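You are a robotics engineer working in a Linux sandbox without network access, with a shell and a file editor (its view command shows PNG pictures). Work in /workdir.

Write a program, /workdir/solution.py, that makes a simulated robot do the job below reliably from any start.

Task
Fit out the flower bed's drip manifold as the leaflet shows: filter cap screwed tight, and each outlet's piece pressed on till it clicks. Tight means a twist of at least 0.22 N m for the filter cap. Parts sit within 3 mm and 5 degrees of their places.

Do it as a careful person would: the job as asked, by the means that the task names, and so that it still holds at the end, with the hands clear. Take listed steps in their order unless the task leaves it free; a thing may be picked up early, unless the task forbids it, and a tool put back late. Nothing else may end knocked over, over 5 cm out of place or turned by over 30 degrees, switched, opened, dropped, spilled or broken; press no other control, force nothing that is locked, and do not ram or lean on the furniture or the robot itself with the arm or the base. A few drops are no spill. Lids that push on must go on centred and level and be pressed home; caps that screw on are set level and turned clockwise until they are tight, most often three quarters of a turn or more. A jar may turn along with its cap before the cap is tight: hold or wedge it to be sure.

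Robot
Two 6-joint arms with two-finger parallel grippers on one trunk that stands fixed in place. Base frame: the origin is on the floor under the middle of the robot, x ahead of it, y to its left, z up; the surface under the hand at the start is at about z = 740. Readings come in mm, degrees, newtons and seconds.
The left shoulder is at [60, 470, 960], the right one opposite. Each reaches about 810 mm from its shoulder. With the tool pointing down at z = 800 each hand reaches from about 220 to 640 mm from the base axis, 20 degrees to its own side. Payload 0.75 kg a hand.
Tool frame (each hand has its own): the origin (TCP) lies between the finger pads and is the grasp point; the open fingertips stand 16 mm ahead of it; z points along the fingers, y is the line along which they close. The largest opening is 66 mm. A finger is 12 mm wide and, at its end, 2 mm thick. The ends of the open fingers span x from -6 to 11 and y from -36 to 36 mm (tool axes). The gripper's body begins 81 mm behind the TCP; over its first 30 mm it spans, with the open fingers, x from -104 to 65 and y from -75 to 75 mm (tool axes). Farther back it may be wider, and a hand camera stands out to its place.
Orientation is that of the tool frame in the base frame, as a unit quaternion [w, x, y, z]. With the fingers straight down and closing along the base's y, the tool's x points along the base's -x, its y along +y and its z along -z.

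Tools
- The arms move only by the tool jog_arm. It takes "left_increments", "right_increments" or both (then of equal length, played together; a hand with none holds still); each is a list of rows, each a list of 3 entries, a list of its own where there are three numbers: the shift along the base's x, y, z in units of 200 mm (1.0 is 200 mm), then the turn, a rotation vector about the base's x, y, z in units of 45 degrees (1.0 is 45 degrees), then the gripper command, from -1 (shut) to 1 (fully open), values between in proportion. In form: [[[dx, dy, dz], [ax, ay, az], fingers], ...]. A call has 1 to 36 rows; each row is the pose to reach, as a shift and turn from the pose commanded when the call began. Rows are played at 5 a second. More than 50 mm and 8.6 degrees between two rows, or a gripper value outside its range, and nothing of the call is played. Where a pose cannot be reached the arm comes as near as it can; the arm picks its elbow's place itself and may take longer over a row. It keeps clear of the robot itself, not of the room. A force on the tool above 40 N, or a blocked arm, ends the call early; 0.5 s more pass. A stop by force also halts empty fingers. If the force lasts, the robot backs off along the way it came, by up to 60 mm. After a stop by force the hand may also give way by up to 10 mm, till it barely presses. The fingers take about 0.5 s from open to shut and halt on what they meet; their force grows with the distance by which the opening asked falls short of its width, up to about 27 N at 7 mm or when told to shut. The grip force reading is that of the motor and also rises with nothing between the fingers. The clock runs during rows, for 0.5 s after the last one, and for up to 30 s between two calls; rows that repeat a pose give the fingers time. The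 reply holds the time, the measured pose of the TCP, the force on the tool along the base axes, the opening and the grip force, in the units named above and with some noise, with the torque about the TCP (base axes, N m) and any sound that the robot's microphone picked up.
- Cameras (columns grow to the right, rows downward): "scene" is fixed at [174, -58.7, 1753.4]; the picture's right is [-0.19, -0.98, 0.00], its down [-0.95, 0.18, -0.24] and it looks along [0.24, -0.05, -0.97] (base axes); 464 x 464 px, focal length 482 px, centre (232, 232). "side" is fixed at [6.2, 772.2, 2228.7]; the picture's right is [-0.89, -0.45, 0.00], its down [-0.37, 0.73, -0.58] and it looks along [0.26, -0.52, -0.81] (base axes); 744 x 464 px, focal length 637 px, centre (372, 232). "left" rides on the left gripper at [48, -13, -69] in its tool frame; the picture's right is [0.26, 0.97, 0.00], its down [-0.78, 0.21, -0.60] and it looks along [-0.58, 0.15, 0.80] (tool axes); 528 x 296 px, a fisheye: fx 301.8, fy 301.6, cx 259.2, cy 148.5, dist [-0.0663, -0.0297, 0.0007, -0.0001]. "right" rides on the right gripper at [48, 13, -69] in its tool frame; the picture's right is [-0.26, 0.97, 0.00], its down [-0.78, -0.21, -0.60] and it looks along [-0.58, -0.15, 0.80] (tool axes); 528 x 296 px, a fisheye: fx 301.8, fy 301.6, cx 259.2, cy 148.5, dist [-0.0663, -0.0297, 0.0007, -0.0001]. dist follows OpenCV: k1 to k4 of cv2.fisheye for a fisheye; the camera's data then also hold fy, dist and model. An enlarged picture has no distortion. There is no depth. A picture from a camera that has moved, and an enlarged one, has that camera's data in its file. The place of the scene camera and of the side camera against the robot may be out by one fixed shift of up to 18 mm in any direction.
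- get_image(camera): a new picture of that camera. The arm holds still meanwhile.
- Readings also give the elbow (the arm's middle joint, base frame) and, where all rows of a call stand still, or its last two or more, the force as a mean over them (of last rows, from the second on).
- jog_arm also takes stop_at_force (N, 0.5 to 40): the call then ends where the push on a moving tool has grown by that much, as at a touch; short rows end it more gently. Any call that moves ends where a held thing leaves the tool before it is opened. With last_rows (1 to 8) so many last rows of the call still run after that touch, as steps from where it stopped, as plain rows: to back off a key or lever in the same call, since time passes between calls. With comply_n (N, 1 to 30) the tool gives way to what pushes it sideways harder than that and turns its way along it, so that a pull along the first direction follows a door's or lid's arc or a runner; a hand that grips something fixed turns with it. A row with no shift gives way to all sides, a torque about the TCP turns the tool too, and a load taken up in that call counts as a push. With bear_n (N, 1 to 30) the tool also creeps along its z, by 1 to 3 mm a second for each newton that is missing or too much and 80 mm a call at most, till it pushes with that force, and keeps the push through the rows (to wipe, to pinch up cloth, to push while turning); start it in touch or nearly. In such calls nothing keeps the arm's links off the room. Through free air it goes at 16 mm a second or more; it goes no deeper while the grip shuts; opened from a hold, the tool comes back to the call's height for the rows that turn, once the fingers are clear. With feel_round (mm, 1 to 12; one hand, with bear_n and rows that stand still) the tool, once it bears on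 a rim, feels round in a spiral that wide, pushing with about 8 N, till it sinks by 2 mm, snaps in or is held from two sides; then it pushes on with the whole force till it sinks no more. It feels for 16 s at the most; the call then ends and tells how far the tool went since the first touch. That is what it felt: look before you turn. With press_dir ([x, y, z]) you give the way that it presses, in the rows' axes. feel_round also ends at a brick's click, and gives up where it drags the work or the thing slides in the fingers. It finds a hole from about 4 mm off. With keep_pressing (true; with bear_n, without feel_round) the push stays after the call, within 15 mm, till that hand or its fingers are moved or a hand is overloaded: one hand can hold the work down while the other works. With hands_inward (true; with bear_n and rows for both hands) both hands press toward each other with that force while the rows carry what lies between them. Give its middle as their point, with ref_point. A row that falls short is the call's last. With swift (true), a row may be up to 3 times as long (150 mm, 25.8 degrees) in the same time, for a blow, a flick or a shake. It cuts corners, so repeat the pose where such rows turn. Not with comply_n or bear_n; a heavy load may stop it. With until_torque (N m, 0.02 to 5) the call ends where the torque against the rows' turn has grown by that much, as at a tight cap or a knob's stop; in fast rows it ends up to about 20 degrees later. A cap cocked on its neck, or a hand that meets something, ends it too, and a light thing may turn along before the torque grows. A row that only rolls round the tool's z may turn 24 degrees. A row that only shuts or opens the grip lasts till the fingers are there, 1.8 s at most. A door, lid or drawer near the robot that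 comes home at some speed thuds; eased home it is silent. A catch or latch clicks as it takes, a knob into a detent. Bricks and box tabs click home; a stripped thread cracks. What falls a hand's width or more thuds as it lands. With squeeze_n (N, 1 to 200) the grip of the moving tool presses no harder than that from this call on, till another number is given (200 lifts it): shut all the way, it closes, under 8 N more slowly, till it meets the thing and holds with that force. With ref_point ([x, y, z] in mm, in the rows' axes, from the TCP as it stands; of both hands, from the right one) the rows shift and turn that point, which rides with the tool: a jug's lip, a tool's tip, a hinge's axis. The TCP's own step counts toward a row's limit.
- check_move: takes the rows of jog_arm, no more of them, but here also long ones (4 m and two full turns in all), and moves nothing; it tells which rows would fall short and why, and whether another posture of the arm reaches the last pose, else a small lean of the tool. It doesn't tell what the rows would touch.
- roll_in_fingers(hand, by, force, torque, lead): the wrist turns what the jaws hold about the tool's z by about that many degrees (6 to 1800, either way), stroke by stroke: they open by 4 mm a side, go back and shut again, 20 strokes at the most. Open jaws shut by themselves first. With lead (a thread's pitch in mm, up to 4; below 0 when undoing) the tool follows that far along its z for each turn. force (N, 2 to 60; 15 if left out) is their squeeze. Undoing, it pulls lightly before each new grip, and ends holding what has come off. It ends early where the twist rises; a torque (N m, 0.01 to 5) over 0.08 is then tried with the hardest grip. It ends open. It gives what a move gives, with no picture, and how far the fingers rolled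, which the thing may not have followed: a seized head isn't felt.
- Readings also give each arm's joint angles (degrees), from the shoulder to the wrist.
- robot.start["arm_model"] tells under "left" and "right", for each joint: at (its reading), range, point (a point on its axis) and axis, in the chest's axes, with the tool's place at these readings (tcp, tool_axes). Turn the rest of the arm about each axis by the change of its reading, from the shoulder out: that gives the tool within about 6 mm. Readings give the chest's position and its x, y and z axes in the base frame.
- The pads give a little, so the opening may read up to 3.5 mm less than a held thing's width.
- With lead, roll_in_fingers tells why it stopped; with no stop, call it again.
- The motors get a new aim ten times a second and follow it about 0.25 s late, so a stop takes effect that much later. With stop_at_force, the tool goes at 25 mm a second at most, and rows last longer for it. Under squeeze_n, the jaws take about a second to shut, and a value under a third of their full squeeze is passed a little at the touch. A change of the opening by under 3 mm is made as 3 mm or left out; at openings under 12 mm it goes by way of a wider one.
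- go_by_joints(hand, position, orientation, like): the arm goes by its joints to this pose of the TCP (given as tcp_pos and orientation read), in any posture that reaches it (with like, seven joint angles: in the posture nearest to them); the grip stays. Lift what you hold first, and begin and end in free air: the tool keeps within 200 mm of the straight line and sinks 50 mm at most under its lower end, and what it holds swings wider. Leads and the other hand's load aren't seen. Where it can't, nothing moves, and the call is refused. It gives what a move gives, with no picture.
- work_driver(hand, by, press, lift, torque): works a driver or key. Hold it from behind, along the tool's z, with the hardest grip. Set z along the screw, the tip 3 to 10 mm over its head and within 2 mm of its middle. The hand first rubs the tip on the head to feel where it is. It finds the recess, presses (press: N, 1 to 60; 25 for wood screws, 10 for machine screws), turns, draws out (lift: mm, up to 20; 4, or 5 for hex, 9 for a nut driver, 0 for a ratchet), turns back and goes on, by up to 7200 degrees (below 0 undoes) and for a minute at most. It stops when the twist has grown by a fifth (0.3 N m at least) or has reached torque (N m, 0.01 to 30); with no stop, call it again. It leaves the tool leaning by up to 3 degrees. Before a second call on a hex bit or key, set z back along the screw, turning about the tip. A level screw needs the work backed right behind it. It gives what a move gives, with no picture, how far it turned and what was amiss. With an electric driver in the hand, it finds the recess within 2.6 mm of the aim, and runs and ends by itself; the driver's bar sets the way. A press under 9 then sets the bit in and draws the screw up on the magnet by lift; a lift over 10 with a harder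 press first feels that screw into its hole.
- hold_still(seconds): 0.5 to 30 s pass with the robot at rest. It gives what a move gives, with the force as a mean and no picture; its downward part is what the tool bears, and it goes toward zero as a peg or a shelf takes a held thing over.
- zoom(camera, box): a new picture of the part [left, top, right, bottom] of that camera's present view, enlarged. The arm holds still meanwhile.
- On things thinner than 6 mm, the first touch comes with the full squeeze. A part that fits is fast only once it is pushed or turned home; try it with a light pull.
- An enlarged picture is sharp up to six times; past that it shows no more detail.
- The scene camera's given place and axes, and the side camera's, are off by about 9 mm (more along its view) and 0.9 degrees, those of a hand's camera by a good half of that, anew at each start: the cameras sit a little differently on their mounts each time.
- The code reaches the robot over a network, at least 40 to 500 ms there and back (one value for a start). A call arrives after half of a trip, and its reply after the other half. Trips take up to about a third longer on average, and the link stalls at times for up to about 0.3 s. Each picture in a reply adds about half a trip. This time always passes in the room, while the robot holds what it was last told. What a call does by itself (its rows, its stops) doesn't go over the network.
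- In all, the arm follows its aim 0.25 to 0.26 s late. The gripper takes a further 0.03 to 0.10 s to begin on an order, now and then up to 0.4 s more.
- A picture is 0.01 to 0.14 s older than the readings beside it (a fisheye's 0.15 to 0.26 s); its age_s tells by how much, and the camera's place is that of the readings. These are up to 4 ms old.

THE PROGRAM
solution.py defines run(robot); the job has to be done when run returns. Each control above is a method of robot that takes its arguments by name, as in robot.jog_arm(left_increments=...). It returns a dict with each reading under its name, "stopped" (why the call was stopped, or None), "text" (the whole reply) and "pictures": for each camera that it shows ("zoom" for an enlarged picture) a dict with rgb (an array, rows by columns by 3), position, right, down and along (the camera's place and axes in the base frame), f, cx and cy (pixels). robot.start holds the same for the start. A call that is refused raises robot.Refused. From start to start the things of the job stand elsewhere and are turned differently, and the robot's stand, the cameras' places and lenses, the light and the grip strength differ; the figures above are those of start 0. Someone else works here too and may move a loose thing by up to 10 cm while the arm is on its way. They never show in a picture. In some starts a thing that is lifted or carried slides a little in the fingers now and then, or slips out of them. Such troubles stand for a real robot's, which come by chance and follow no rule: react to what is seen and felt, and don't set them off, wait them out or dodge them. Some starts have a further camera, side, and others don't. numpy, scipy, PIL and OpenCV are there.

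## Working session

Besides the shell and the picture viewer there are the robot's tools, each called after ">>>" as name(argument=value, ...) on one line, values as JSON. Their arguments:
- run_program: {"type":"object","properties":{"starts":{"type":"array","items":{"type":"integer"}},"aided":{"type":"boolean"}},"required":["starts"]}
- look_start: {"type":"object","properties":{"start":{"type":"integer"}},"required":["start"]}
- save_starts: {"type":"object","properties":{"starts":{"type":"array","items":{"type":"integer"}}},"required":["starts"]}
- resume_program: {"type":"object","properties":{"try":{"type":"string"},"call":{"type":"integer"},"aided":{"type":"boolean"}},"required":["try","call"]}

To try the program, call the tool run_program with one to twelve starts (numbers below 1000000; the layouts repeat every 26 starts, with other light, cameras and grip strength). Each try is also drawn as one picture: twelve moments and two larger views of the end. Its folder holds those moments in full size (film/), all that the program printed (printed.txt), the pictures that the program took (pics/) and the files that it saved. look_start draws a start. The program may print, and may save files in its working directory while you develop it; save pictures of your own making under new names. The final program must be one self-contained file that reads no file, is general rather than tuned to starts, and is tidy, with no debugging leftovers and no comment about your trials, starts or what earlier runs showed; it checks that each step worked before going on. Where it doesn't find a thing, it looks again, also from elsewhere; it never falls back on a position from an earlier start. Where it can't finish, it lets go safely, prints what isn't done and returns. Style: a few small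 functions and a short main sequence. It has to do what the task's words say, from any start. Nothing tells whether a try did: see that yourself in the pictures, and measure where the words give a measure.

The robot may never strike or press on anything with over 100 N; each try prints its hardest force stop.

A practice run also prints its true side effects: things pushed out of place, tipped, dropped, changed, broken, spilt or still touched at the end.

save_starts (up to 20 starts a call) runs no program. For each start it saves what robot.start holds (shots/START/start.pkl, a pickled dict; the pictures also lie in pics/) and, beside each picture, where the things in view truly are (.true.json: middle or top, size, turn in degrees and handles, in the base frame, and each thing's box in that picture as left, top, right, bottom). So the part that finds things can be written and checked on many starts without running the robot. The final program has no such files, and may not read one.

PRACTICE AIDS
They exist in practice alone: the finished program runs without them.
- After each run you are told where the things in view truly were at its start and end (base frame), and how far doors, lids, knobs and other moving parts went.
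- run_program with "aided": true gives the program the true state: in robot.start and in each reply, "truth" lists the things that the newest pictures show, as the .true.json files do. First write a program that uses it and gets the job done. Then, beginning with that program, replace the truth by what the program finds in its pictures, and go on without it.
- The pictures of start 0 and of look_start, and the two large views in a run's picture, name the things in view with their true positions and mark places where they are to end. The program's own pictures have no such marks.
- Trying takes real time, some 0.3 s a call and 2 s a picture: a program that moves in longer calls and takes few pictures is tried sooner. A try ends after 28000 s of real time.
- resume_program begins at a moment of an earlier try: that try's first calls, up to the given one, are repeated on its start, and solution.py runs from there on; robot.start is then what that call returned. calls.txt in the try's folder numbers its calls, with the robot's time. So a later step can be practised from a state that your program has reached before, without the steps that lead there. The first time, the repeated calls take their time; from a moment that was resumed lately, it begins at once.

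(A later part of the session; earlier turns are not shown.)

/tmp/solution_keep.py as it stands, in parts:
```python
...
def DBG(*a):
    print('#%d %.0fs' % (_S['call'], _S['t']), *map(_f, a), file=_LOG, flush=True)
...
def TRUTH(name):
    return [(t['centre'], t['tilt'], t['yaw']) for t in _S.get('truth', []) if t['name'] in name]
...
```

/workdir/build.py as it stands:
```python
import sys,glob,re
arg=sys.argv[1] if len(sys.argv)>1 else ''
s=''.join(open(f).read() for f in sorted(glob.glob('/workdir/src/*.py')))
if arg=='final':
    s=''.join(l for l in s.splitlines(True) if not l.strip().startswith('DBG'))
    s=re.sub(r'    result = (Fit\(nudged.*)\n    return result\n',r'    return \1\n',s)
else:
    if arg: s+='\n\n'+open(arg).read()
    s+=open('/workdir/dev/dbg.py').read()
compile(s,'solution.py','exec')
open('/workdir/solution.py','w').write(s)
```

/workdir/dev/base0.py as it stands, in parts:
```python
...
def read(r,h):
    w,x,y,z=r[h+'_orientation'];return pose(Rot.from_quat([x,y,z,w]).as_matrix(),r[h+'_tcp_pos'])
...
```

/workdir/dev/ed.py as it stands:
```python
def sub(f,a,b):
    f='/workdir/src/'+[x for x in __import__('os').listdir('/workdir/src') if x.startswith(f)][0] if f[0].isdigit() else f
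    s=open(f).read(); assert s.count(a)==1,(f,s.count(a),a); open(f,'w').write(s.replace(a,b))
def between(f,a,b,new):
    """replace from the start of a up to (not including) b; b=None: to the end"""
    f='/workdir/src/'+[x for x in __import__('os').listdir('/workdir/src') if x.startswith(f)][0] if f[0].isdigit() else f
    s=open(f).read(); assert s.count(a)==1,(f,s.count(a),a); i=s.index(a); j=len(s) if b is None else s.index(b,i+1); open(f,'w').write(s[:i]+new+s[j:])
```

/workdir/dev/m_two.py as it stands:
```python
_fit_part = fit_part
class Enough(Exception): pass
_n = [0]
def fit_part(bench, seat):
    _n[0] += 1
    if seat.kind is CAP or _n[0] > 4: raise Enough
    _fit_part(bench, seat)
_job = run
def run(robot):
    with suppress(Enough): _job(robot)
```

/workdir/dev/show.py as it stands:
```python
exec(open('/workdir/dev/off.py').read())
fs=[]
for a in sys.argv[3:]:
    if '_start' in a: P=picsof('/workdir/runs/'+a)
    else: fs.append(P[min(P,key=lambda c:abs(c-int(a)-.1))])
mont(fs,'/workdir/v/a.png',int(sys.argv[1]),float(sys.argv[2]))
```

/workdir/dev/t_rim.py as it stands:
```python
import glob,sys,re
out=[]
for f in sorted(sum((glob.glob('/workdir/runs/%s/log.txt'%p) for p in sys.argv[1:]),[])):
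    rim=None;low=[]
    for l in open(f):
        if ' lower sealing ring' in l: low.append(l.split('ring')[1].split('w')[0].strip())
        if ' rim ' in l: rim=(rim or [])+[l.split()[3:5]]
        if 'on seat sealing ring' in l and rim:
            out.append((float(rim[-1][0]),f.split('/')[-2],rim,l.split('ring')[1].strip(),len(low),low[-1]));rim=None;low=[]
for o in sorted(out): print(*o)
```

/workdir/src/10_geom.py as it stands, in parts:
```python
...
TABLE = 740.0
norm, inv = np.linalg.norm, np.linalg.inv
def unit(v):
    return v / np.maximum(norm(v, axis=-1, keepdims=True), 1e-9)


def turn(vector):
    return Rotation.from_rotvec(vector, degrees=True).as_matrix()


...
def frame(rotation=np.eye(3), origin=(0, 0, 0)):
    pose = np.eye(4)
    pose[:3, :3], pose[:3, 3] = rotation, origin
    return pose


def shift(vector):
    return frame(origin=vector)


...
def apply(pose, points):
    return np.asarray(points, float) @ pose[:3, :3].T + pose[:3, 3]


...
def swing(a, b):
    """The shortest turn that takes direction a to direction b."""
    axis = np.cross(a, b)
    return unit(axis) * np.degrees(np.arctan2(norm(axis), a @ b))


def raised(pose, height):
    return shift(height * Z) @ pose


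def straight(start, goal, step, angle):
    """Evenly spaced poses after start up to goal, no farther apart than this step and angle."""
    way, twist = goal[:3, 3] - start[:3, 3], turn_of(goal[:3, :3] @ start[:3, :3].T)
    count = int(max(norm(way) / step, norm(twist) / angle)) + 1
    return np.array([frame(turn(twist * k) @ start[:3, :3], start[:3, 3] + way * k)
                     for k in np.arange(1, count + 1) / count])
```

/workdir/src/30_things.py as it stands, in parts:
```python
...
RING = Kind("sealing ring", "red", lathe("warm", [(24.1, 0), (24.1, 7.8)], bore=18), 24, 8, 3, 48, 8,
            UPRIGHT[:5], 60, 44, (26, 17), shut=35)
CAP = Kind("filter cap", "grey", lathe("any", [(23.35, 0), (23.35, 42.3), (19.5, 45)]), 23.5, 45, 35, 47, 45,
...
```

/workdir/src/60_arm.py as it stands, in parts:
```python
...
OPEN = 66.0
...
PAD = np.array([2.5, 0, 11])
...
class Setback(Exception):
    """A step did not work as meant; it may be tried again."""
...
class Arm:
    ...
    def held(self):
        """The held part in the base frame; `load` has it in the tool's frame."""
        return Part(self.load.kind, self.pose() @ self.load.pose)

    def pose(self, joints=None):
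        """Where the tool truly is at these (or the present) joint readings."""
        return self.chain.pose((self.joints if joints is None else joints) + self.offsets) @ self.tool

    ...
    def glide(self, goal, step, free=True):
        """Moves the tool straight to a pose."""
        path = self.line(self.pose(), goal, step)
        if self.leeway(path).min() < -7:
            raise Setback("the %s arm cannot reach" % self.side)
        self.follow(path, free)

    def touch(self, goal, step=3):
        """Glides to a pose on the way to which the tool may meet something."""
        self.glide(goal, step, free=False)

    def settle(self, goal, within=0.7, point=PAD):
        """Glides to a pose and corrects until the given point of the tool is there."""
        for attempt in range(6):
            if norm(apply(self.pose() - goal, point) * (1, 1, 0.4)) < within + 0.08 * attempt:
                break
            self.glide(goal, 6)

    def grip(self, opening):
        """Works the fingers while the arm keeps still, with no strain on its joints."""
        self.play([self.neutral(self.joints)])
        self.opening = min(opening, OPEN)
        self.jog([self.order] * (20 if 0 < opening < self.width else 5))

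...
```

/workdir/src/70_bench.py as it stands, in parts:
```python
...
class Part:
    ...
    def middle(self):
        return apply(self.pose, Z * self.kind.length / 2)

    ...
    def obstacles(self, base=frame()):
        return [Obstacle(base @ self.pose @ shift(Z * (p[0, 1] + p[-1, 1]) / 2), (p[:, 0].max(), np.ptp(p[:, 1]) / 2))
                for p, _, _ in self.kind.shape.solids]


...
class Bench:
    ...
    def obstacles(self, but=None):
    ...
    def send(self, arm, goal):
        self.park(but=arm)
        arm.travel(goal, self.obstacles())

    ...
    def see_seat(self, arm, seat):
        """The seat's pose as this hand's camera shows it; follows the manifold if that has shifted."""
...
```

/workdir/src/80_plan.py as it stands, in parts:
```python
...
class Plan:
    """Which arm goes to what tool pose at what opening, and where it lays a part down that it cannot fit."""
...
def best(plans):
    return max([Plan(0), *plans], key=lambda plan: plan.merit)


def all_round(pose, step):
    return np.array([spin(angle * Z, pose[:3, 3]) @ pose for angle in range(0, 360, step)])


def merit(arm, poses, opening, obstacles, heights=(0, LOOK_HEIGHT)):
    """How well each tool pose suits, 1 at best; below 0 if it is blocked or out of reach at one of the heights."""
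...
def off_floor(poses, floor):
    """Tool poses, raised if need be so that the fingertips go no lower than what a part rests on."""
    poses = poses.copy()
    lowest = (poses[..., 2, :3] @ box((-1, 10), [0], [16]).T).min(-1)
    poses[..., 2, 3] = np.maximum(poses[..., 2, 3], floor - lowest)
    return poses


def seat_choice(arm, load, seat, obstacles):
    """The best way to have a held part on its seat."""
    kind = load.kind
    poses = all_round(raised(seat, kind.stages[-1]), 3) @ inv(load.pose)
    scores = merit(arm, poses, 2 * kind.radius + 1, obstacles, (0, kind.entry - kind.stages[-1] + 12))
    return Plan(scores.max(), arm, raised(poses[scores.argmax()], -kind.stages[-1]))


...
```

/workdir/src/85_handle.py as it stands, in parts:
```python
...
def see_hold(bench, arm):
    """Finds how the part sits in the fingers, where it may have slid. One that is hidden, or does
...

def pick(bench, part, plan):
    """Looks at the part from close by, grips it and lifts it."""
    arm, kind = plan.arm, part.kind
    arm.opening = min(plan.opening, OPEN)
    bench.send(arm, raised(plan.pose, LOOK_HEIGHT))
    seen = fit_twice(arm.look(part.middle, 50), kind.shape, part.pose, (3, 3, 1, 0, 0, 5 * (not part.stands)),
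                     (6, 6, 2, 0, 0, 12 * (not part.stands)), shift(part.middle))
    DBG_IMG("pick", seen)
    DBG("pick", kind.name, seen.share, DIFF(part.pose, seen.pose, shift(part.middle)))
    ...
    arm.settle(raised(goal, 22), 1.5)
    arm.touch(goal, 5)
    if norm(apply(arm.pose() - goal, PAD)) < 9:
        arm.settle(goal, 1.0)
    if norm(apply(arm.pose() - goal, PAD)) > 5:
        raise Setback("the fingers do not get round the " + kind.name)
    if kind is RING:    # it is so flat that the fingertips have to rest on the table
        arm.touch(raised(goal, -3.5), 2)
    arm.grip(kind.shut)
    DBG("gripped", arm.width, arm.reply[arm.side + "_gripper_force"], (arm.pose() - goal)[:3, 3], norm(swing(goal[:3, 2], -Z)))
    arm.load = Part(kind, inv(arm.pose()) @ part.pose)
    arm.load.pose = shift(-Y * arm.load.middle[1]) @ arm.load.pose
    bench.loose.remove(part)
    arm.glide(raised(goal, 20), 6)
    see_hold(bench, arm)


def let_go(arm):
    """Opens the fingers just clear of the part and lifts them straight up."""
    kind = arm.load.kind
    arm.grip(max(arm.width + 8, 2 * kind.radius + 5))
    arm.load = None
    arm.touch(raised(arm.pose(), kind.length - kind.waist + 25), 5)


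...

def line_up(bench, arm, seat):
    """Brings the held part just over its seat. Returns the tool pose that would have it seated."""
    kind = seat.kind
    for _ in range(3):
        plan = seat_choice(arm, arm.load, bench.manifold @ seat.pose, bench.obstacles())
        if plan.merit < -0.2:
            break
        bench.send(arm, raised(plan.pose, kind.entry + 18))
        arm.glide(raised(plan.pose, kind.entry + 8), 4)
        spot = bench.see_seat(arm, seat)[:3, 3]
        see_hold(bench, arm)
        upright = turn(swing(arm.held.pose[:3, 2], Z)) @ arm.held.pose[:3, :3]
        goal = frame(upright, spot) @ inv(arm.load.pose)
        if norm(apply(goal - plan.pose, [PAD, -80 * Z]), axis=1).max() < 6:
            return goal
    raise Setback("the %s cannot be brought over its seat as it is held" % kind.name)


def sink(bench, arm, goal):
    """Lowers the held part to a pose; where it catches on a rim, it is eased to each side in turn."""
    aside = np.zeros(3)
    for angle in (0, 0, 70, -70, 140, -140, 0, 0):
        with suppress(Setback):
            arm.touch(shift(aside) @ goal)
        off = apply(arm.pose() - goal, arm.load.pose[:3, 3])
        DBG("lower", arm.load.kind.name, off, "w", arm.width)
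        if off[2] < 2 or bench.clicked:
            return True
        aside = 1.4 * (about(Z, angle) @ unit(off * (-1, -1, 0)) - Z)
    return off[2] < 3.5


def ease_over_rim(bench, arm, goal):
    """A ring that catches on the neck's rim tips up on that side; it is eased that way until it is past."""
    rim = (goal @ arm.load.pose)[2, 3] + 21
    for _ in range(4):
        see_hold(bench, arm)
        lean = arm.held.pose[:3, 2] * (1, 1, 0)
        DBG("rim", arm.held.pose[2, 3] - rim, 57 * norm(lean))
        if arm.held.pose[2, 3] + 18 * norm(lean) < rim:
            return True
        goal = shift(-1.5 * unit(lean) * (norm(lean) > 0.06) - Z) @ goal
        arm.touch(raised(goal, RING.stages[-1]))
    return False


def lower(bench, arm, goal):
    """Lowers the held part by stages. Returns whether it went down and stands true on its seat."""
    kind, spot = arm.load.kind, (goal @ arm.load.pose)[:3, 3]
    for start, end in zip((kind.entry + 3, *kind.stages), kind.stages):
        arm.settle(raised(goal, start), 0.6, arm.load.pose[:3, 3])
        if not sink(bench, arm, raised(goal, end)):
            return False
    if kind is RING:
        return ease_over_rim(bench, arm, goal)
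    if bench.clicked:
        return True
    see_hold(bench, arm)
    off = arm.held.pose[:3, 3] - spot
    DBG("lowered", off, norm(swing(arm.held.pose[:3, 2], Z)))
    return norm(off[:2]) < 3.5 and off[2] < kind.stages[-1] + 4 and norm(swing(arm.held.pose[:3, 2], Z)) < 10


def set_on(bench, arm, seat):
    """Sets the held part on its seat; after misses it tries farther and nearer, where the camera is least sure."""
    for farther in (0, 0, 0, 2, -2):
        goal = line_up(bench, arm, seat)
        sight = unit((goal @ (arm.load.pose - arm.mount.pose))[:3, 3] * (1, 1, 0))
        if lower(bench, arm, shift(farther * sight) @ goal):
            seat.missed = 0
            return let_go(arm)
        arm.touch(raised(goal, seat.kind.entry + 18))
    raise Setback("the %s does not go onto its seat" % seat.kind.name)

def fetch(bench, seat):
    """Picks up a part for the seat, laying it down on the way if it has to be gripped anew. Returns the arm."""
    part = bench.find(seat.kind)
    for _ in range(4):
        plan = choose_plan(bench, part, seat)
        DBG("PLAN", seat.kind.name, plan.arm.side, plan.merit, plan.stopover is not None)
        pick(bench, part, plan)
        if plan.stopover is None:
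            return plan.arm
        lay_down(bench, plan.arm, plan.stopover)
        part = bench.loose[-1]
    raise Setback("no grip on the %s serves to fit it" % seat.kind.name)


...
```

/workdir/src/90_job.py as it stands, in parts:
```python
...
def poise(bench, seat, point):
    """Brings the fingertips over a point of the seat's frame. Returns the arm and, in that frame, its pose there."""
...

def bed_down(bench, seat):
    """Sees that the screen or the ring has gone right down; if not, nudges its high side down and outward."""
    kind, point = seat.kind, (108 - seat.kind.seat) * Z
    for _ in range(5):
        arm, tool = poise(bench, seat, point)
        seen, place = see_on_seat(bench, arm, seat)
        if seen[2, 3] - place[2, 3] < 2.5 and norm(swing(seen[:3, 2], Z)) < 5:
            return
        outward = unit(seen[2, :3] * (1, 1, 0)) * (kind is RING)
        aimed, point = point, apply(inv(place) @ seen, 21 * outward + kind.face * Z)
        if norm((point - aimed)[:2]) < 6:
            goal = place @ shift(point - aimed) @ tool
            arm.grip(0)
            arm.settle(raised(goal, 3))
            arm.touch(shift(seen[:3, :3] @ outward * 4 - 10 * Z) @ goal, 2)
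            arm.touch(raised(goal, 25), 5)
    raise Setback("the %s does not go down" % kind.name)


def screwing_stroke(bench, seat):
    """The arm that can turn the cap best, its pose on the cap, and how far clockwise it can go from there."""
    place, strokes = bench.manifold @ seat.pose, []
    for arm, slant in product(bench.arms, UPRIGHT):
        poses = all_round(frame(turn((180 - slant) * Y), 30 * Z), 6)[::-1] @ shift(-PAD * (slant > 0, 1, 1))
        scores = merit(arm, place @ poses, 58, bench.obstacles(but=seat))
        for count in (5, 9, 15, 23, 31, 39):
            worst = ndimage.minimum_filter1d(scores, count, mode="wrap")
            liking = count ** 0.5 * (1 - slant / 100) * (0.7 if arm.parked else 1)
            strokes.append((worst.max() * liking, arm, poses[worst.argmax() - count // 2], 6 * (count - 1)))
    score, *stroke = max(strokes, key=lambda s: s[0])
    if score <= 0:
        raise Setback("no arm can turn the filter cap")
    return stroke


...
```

View /workdir/v/a.png

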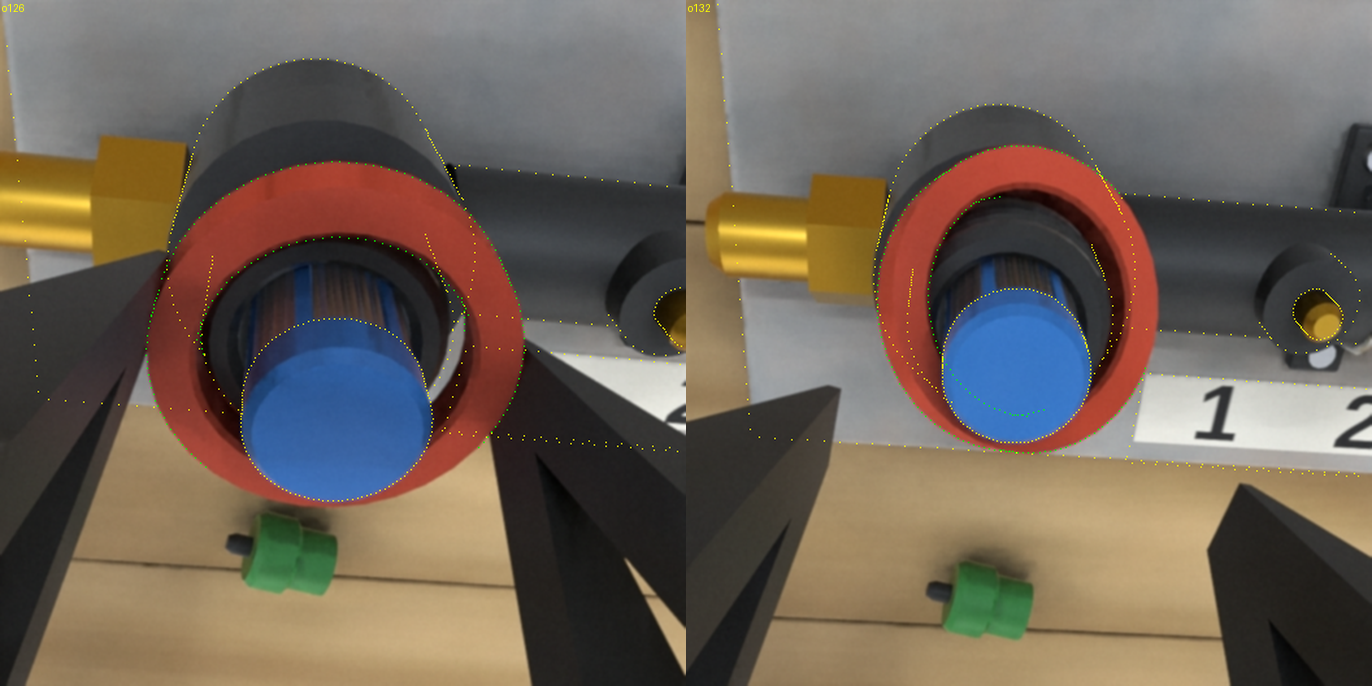

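```bash
cd /workdir; sed -n 100,152p runs/032_start155029/calls.txt | tr '\n' ';'; cat runs/032_start155029/printed.txt | head -20; python3 dev/show.py 3 0.9 032_start155029 $(sed -n 100,150p runs/032_start155029/calls.txt | grep zoom | cut -d' ' -f1 | head -6 | tr '\n' ' ')
```

```text
100 267.6 s jog_arm;101 270.4 s jog_arm;102 270.5 s zoom;103 270.8 s zoom;104 273.4 s jog_arm;105 275.2 s jog_arm;106 279.0 s jog_arm;107 281.2 s jog_arm;108 283.4 s jog_arm;109 285.6 s jog_arm;110 287.4 s jog_arm;111 289.3 s jog_arm;112 291.5 s jog_arm;113 294.5 s jog_arm;114 297.1 s jog_arm;115 299.7 s jog_arm;116 302.2 s jog_arm;117 304.8 s jog_arm;118 307.3 s jog_arm;119 309.5 s jog_arm;120 312.3 s jog_arm;121 317.5 s jog_arm;122 319.7 s jog_arm;123 322.1 s jog_arm;124 322.2 s zoom;125 322.8 s zoom;126 326.8 s jog_arm;127 326.9 s get_image;128 328.1 s zoom;129 336.1 s jog_arm;130 339.6 s jog_arm;131 340.4 s jog_arm;132 342.2 s jog_arm;133 345.2 s jog_arm;134 353.1 s jog_arm;135 355.9 s jog_arm;136 356.0 s get_image;137 357.1 s zoom;138 357.9 s get_image;139 358.0 s zoom;140 359.7 s zoom;141 360.3 s zoom;142 360.9 s zoom;143 361.4 s zoom;144 361.9 s zoom;145 362.4 s zoom;146 370.7 s jog_arm;147 373.0 s jog_arm;148 373.1 s zoom;149 373.4 s zoom;150 374.9 s jog_arm;151 376.7 s jog_arm;152 384.6 s jog_arm;Setback: the sealing ring is not seen in the fingers
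Setback: no arm can press on the sealing ring
Setback: no arm can press on the sealing ring
Setback: no arm can press on the sealing ring
Setback: no arm can press on the sealing ring
Setback: no arm can press on the sealing ring
Setback: no arm can press on the sealing ring
Setback: no arm can press on the sealing ring
Setback: no arm can press on the sealing ring
Not done: sealing ring, filter cap, red dripper, sprayer, green dripper, bubbler, red dripper, stopper
```

View /workdir/v/a.png

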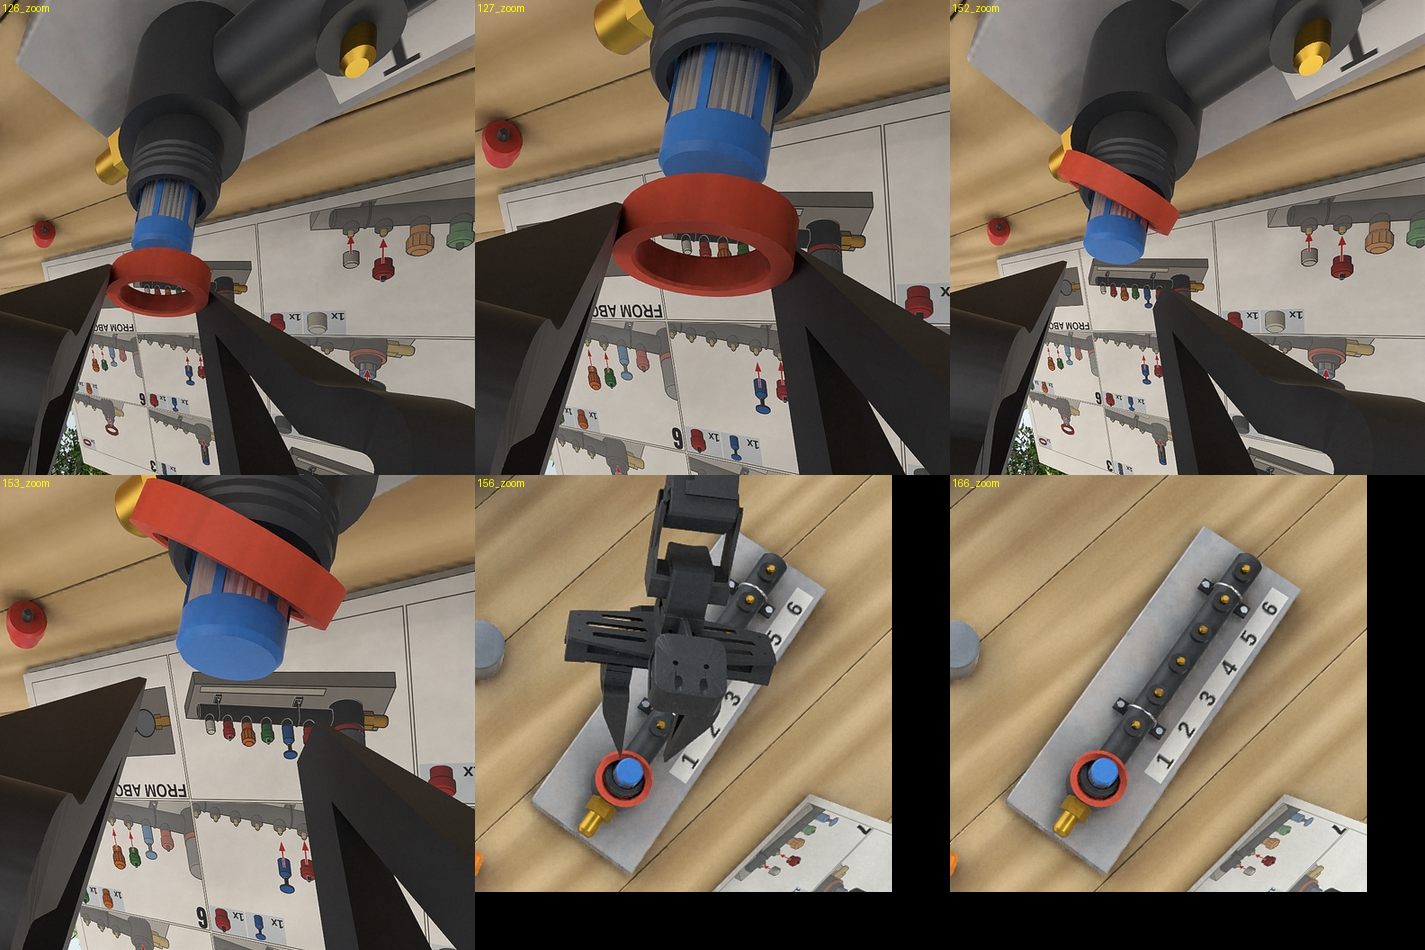

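```bash
cd /workdir && cp -r src /workdir/dev/src_v1 && cat > /tmp/e.py <<'E'
exec(open('/workdir/dev/ed.py').read())
sub('30','UPRIGHT[:5], 60, 44, (26, 17), shut=35)','UPRIGHT[:5], 60, 44, (26, 15.5), shut=35)')
sub('10','''def straight(start''','''def upright(pose, origin):
    return frame(turn(swing(pose[:3, 2], Z)) @ pose[:3, :3], origin)


def straight(start''')
between('85','def line_up(','def sink(','''def aim(bench, arm, seat):
    """The tool pose that would have the held part on its seat, as the hand's camera shows the two."""
    spot = bench.see_seat(arm, seat)[:3, 3]
    see_hold(bench, arm)
    return upright(arm.held.pose, spot) @ inv(arm.load.pose)


def line_up(bench, arm, seat):
    """Brings the held part just over its seat. Returns the tool pose that would have it seated."""
    kind = seat.kind
    for _ in range(3):
        plan = seat_choice(arm, arm.load, bench.manifold @ seat.pose, bench.obstacles())
        if plan.merit < -0.2:
            break
        bench.send(arm, raised(plan.pose, kind.entry + 18))
        arm.glide(raised(plan.pose, kind.entry + 8), 4)
        goal = aim(bench, arm, seat)
        if norm(apply(goal - plan.pose, [PAD, -80 * Z]), axis=1).max() < 6:
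            return goal
    raise Setback("the %s cannot be brought over its seat as it is held" % kind.name)


''')
between('85','def ease_over_rim(','def fetch(','''def ease_over_rim(bench, arm, goal):
    """A ring that catches on the neck's rim tips up on that side. It is eased that way and down until it
    is well past the rim, for if it were let go there it would hang cocked."""
    past = (goal @ arm.load.pose)[2, 3] + 18
    for _ in range(4):
        see_hold(bench, arm)
        lean = arm.held.pose[:3, 2] * (1, 1, 0)
        DBG("rim", arm.held.pose[2, 3] - past - 3, 57 * norm(lean))
        if arm.held.pose[2, 3] + 18 * norm(lean) < past:
            return True
        goal = shift(-1.5 * (unit(lean) * (norm(lean) > 0.06) + Z)) @ goal
        arm.touch(raised(goal, RING.stages[-1]))
    return False


def lower(bench, arm, goal, heights):
    """Lowers the held part from height to height. Returns whether it went down and stands true on its seat."""
    kind, spot = arm.load.kind, (goal @ arm.load.pose)[:3, 3]
    for start, end in zip(heights, heights[1:]):
        arm.settle(raised(goal, start), 0.6, arm.load.pose[:3, 3])
        if not sink(bench, arm, raised(goal, end)):
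            return False
    if kind is RING:
        return ease_over_rim(bench, arm, goal)
    if bench.clicked:
        return True
    see_hold(bench, arm)
    off = arm.held.pose[:3, 3] - spot
    DBG("lowered", off, norm(swing(arm.held.pose[:3, 2], Z)))
    return norm(off[:2]) < 3.5 and off[2] < heights[-1] + 4 and norm(swing(arm.held.pose[:3, 2], Z)) < 10


def set_on(bench, arm, seat):
    """Sets the held part on its seat; after misses it tries farther and nearer, where the camera is least sure.
    A ring that is round the screen stays there between tries."""
    def round_screen():
        return seat.kind is RING and norm((arm.held.pose - bench.manifold @ seat.pose)[:3, 3]) < 36

    heights = (seat.kind.entry + 3, *seat.kind.stages)
    for farther in (0, 0, 0, 2, -2):
        goal = (aim if round_screen() else line_up)(bench, arm, seat)
        sight = unit((goal @ (arm.load.pose - arm.mount.pose))[:3, 3] * (1, 1, 0))
        if lower(bench, arm, shift(farther * sight) @ goal, heights[1:] if round_screen() else heights):
            seat.missed = 0
            return let_go(arm)
        arm.touch(raised(goal, heights[1] + 2 if round_screen() else heights[0] + 15))
    raise Setback("the %s does not go onto its seat" % seat.kind.name)


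''')
between('90','def bed_down(','def screwing_stroke(','''def level_ring(bench, seat, cocked):
    """Grips the ring where it hangs cocked, and lifts it level over the neck. Returns the arm."""
    level, plans = upright(cocked, apply(bench.manifold @ seat.pose, 28 * Z)), []
    for arm, slant in product(bench.arms, (-15, *RING.slants)):
        tools = all_round(frame(turn((180 - slant) * Y), RING.waist * Z), 5) @ shift(-PAD)
        scores = np.minimum(merit(arm, cocked @ tools, 50, bench.obstacles(but=seat)),
                            merit(arm, level @ tools, 50, bench.obstacles(but=seat), (-15, 20)))
        scores *= (1 - abs(slant) / 120) * (1 - 1.5 * abs((cocked @ tools)[:, 2, 1])).clip(0.1)
        plans.append(Plan(scores.max(), arm, cocked @ tools[scores.argmax()]))
    if best(plans).merit <= 0:
        raise Setback("no arm can take hold of the cocked sealing ring")
    arm, goal = best(plans).arm, off_floor(best(plans).pose, TABLE + RING.seat + 2)
    DBG("level_ring", arm.side, best(plans).merit, "tilt", norm(swing(goal[:3, 2], -Z)), "roll", 57 * goal[2, 1], "slant", norm(swing(goal[:3, 2], -cocked[:3, 2])))
    arm.opening = OPEN
    bench.send(arm, raised(goal, 35))
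    arm.touch(goal, 5)
    arm.settle(goal, 1)
    take_hold(arm, Part(RING, cocked))
    see_hold(bench, arm)
    arm.touch(upright(arm.held.pose, level[:3, 3]) @ inv(arm.load.pose), 8)
    return arm


def nudge_down(arm, top):
    arm.grip(0)
    arm.settle(raised(top, 3))
    arm.touch(raised(top, -10), 2)
    arm.touch(raised(top, 25), 5)


def bed_down(bench, seat):
    """Sees that the screen or the ring has gone right down. If not, the screen is nudged and the ring set on anew."""
    kind, point = seat.kind, (108 - seat.kind.seat) * Z
    for _ in range(4):
        arm, tool = poise(bench, seat, point)
        seen, place = see_on_seat(bench, arm, seat)
        if seen[2, 3] - place[2, 3] < 4 and norm(swing(seen[:3, 2], Z)) < 8:
            return
        if kind is RING:
            set_on(bench, level_ring(bench, seat, seen), seat)
        else:
            nudge_down(arm, shift(apply(seen, kind.face * Z) - apply(place, point)) @ place @ tool)
    raise Setback("the %s does not go down" % kind.name)


''')
sub('85','''def pick(bench''','''def take_hold(arm, part):
    """Shuts the fingers on a part, which centres it between them."""
    arm.grip(part.kind.shut)
    arm.load = Part(part.kind, inv(arm.pose()) @ part.pose)
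    arm.load.pose = shift(-Y * arm.load.middle[1]) @ arm.load.pose


def pick(bench''')
between('85','''    arm.grip(kind.shut)
    DBG("gripped"''','''    bench.loose.remove(part)''','''    take_hold(arm, part)
    DBG("gripped", arm.width, arm.reply[arm.side + "_gripper_force"], (arm.pose() - goal)[:3, 3], norm(swing(goal[:3, 2], -Z)))
''')
E
python3 /tmp/e.py && cat > dev/m_cock.py <<'E'
_set_on = set_on
_c = [0]
def set_on(bench, arm, seat):
    if seat.kind is not RING or _c[0] >= 3:
        return _set_on(bench, arm, seat)
    near = norm((arm.held.pose - bench.manifold @ seat.pose)[:3, 3]) < 36
    goal = (aim if near else line_up)(bench, arm, seat)
    if not near:
        arm.settle(raised(goal, 47), 0.6, arm.load.pose[:3, 3])
        sink(bench, arm, raised(goal, 27))
    _c[0] += 1
    a = np.random.uniform(0, 360)
    g = shift(3.5 * turn(a * Z) @ X) @ goal
    arm.settle(raised(g, 24), 0.6, arm.load.pose[:3, 3])
    seat.missed = 0
    let_go(arm)
    DBG('COCKED on purpose', a)
_see = see_on_seat
def see_on_seat(bench, arm, seat):
    try: return _see(bench, arm, seat)
    finally: DBG('TRUE', TRUTH('sealing ring'), TRUTH('drip manifold'))
E
cat dev/m_two.py >> dev/m_cock.py; python3 build.py dev/m_cock.py; sed -n '/^def pick/,/^def let_go/p' src/85_handle.py
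```

```text
def pick(bench, part, plan):
    """Looks at the part from close by, grips it and lifts it."""
    arm, kind = plan.arm, part.kind
    arm.opening = min(plan.opening, OPEN)
    bench.send(arm, raised(plan.pose, LOOK_HEIGHT))
    seen = fit_twice(arm.look(part.middle, 50), kind.shape, part.pose, (3, 3, 1, 0, 0, 5 * (not part.stands)),
                     (6, 6, 2, 0, 0, 12 * (not part.stands)), shift(part.middle))
    DBG_IMG("pick", seen)
    DBG("pick", kind.name, seen.share, DIFF(part.pose, seen.pose, shift(part.middle)))
    if seen.share < 0.45:
        raise Setback("the %s is not where it was" % kind.name)
    goal, part.pose = off_floor(seen.pose @ inv(part.pose) @ plan.pose, bench.floor(part.middle) - 2), seen.pose
    if kind is SCREEN and part.pose[:3, 2] @ goal[:3, 2] > 0:
        part.pose = part.reversed
    arm.settle(raised(goal, 22), 1.5)
    arm.touch(goal, 5)
    if norm(apply(arm.pose() - goal, PAD)) < 9:
        arm.settle(goal, 1.0)
    if norm(apply(arm.pose() - goal, PAD)) > 5:
        raise Setback("the fingers do not get round the " + kind.name)
    if kind is RING:    # it is so flat that the fingertips have to rest on the table
        arm.touch(raised(goal, -3.5), 2)
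    take_hold(arm, part)
    DBG("gripped", arm.width, arm.reply[arm.side + "_gripper_force"], (arm.pose() - goal)[:3, 3], norm(swing(goal[:3, 2], -Z)))
    bench.loose.remove(part)
    arm.glide(raised(goal, 20), 6)
    see_hold(bench, arm)


def let_go(arm):
```

>>> run_program(starts=[6,25,10,11,17,8], aided=true)

```text
start 6: the program ran to its end; ended at 381 s after 147 calls; force stops 0; side effects: none; picture: runs/034_start6/film.png
truly, at the start (base frame, mm): drip manifold middle [498.0, 13.0, 781.0], turned 141.0 degrees; filter screen middle [387.0, 260.0, 771.0], turned 118.0 degrees; sealing ring middle [593.0, 218.0, 744.0], turned -44.0 degrees; filter cap middle [484.0, 264.0, 762.0], turned 52.0 degrees; dripper middle [507.0, -272.0, 751.0], turned 17.0 degrees; sprayer middle [586.0, -360.0, 750.0], turned -139.0 degrees; dripper middle [527.0, -353.0, 751.0], turned 176.0 degrees; bubbler middle [323.0, -355.0, 752.0], turned -36.0 degrees; dripper middle [574.0, -178.0, 751.0], turned 163.0 degrees; stopper middle [634.0, -189.0, 749.0], turned -164.0 degrees
truly, at the end (base frame, mm): drip manifold middle [453.0, 96.0, 781.0], turned 141.0 degrees; filter screen middle [536.0, 27.0, 811.0], turned -155.0 degrees; sealing ring middle [536.0, 28.0, 804.0], turned 2.0 degrees; filter cap middle [484.0, 264.0, 762.0], turned 52.0 degrees; dripper middle [507.0, -272.0, 751.0], turned 17.0 degrees; sprayer middle [586.0, -360.0, 750.0], turned -139.0 degrees; dripper middle [527.0, -353.0, 751.0], turned 176.0 degrees; bubbler middle [323.0, -355.0, 752.0], turned -36.0 degrees; dripper middle [574.0, -178.0, 751.0], turned 163.0 degrees; stopper middle [634.0, -189.0, 749.0], turned -164.0 degrees; manifold leaflet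 middle [815.0, 148.0, 873.0], turned -85.0 degrees
Setback: the left hand's camera does not make out the manifold

start 25: the program ran to its end; ended at 306 s after 120 calls; force stops 0; side effects: none; picture: runs/034_start25/film.png
truly, at the start (base frame, mm): drip manifold middle [542.0, -54.0, 781.0], turned -89.0 degrees; filter screen middle [423.0, 38.0, 771.0], turned 73.0 degrees; sealing ring middle [494.0, 190.0, 744.0], turned 67.0 degrees; filter cap middle [641.0, -37.0, 762.0], turned -87.0 degrees; dripper middle [672.0, -233.0, 751.0], turned 144.0 degrees; sprayer middle [499.0, -323.0, 750.0], turned -173.0 degrees; dripper middle [408.0, -68.0, 751.0], turned 81.0 degrees; bubbler middle [342.0, -460.0, 752.0], turned 118.0 degrees; dripper middle [379.0, -346.0, 751.0], turned 23.0 degrees; stopper middle [559.0, -266.0, 749.0], turned -144.0 degrees
truly, at the end (base frame, mm): drip manifold middle [542.0, -54.0, 781.0], turned -89.0 degrees; filter screen middle [540.0, 54.0, 811.0], turned 139.0 degrees; sealing ring middle [540.0, 53.0, 804.0], turned 105.0 degrees; filter cap middle [641.0, -37.0, 762.0], turned -87.0 degrees; dripper middle [672.0, -233.0, 751.0], turned 144.0 degrees; sprayer middle [499.0, -323.0, 750.0], turned -173.0 degrees; dripper middle [408.0, -68.0, 751.0], turned 81.0 degrees; bubbler middle [342.0, -460.0, 752.0], turned 118.0 degrees; dripper middle [379.0, -346.0, 751.0], turned 23.0 degrees; stopper middle [559.0, -266.0, 749.0], turned -144.0 degrees; manifold leaflet middle [813.0, -3.0, 873.0], turned -93.0 degrees

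start 10: the program ran to its end; ended at 563 s after 250 calls; force stops 2, the hardest at 40 N; side effects: none; picture: runs/034_start10/film.png
truly, at the start (base frame, mm): drip manifold middle [462.0, 49.0, 781.0], turned -158.0 degrees; filter screen middle [548.0, 359.0, 771.0], turned -28.0 degrees; sealing ring middle [616.0, 324.0, 744.0], turned 10.0 degrees; filter cap middle [465.0, 284.0, 762.0], turned -176.0 degrees; dripper middle [520.0, -299.0, 751.0], turned -18.0 degrees; sprayer middle [612.0, -159.0, 750.0], turned -30.0 degrees; dripper middle [398.0, -134.0, 751.0], turned -135.0 degrees; bubbler middle [548.0, -110.0, 752.0], turned 27.0 degrees; dripper middle [373.0, -326.0, 751.0], turned -110.0 degrees; stopper middle [498.0, -129.0, 749.0], turned 138.0 degrees
truly, at the end (base frame, mm): drip manifold middle [450.0, 60.0, 781.0], turned -154.0 degrees; filter screen middle [548.0, 108.0, 811.0], turned 21.0 degrees; sealing ring middle [546.0, 107.0, 804.0], turned -34.0 degrees; filter cap middle [465.0, 284.0, 762.0], turned -176.0 degrees; dripper middle [520.0, -299.0, 751.0], turned -18.0 degrees; sprayer middle [612.0, -159.0, 750.0], turned -30.0 degrees; dripper middle [398.0, -134.0, 751.0], turned -135.0 degrees; bubbler middle [548.0, -110.0, 752.0], turned 27.0 degrees; dripper middle [373.0, -326.0, 751.0], turned -110.0 degrees; stopper middle [498.0, -129.0, 749.0], turned 138.0 degrees; manifold leaflet middle [779.0, 219.0, 873.0], turned -92.0 degrees
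Setback: the sealing ring is not seen in the fingers
Setback: the sealing ring is not seen in the fingers
Setback: the left arm stopped in row 4 (left hand): the force on the tool passed its limit at 40 N (the readings are from after the stop); the commanded pose is now the measured one

start 11: the program ran to its end; ended at 476 s after 171 calls; force stops 0; side effects: none; picture: runs/034_start11/film.png
truly, at the start (base frame, mm): drip manifold middle [490.0, 0.0, 781.0], turned -90.0 degrees; filter screen middle [539.0, 198.0, 771.0], turned -7.0 degrees; sealing ring middle [278.0, 15.0, 744.0], turned -111.0 degrees; filter cap middle [489.0, 304.0, 762.0], turned 137.0 degrees; dripper middle [641.0, -289.0, 751.0], turned 36.0 degrees; sprayer middle [285.0, -331.0, 750.0], turned 32.0 degrees; dripper middle [380.0, 105.0, 751.0], turned -103.0 degrees; bubbler middle [566.0, -304.0, 752.0], turned 14.0 degrees; dripper middle [315.0, -270.0, 751.0], turned 57.0 degrees; stopper middle [361.0, -97.0, 749.0], turned 131.0 degrees
truly, at the end (base frame, mm): drip manifold middle [490.0, -1.0, 781.0], turned -90.0 degrees; filter screen middle [491.0, 107.0, 811.0], turned -26.0 degrees; sealing ring middle [490.0, 106.0, 804.0], turned -10.0 degrees; filter cap middle [489.0, 304.0, 762.0], turned 137.0 degrees; dripper middle [641.0, -289.0, 751.0], turned 36.0 degrees; sprayer middle [285.0, -331.0, 750.0], turned 32.0 degrees; dripper middle [380.0, 105.0, 751.0], turned -103.0 degrees; bubbler middle [566.0, -304.0, 752.0], turned 14.0 degrees; dripper middle [315.0, -270.0, 751.0], turned 57.0 degrees; stopper middle [361.0, -97.0, 749.0], turned 131.0 degrees; manifold leaflet middle [794.0, 84.0, 873.0], turned -103.0 degrees

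start 17: the program ran to its end; ended at 538 s after 213 calls; force stops 0; side effects: none; picture: runs/034_start17/film.png
truly, at the start (base frame, mm): drip manifold middle [510.0, 20.0, 781.0], turned 101.0 degrees; filter screen middle [381.0, 31.0, 771.0], turned 125.0 degrees; sealing ring middle [437.0, 307.0, 744.0], turned 169.0 degrees; filter cap middle [354.0, -92.0, 762.0], turned 34.0 degrees; dripper middle [284.0, -362.0, 751.0], turned -175.0 degrees; sprayer middle [587.0, -410.0, 750.0], turned 70.0 degrees; dripper middle [417.0, -393.0, 751.0], turned -56.0 degrees; bubbler middle [492.0, -236.0, 752.0], turned -65.0 degrees; dripper middle [603.0, -294.0, 751.0], turned -58.0 degrees; stopper middle [400.0, -263.0, 749.0], turned -71.0 degrees; manifold leaflet middle [753.0, -167.0, 873.0], turned -90.0 degrees
truly, at the end (base frame, mm): drip manifold middle [518.0, 91.0, 781.0], turned 100.0 degrees; filter screen middle [538.0, -14.0, 811.0], turned 61.0 degrees; sealing ring middle [537.0, -14.0, 804.0], turned -143.0 degrees; filter cap middle [354.0, -92.0, 762.0], turned 34.0 degrees; dripper middle [284.0, -362.0, 751.0], turned -175.0 degrees; sprayer middle [587.0, -410.0, 750.0], turned 70.0 degrees; dripper middle [417.0, -393.0, 751.0], turned -56.0 degrees; bubbler middle [492.0, -236.0, 752.0], turned -65.0 degrees; dripper middle [603.0, -294.0, 751.0], turned -58.0 degrees; stopper middle [400.0, -263.0, 749.0], turned -71.0 degrees; manifold leaflet middle [753.0, -167.0, 873.0], turned -90.0 degrees
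Setback: the left hand's camera does not make out the manifold

start 8: the program ran to its end; ended at 367 s after 144 calls; force stops 0; side effects: none; picture: runs/034_start8/film.png
truly, at the start (base frame, mm): drip manifold middle [363.0, -140.0, 781.0], turned 137.0 degrees; filter screen middle [506.0, 97.0, 771.0], turned -24.0 degrees; sealing ring middle [420.0, 206.0, 744.0], turned 173.0 degrees; filter cap middle [637.0, 233.0, 762.0], turned 167.0 degrees; dripper middle [625.0, -356.0, 751.0], turned 116.0 degrees; sprayer middle [575.0, -99.0, 750.0], turned 100.0 degrees; dripper middle [552.0, -494.0, 751.0], turned 64.0 degrees; bubbler middle [381.0, -423.0, 752.0], turned 173.0 degrees; dripper middle [623.0, -274.0, 751.0], turned -35.0 degrees; stopper middle [630.0, -127.0, 749.0], turned 127.0 degrees
truly, at the end (base frame, mm): drip manifold middle [363.0, -140.0, 781.0], turned 137.0 degrees; filter screen middle [442.0, -214.0, 811.0], turned -68.0 degrees; sealing ring middle [443.0, -213.0, 804.0], turned -13.0 degrees; filter cap middle [637.0, 233.0, 762.0], turned 167.0 degrees; dripper middle [625.0, -356.0, 751.0], turned 116.0 degrees; sprayer middle [575.0, -99.0, 750.0], turned 100.0 degrees; dripper middle [552.0, -494.0, 751.0], turned 64.0 degrees; bubbler middle [381.0, -423.0, 752.0], turned 173.0 degrees; dripper middle [623.0, -274.0, 751.0], turned -35.0 degrees; stopper middle [630.0, -127.0, 749.0], turned 127.0 degrees; manifold leaflet middle [784.0, -141.0, 873.0], turned -89.0 degrees
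```

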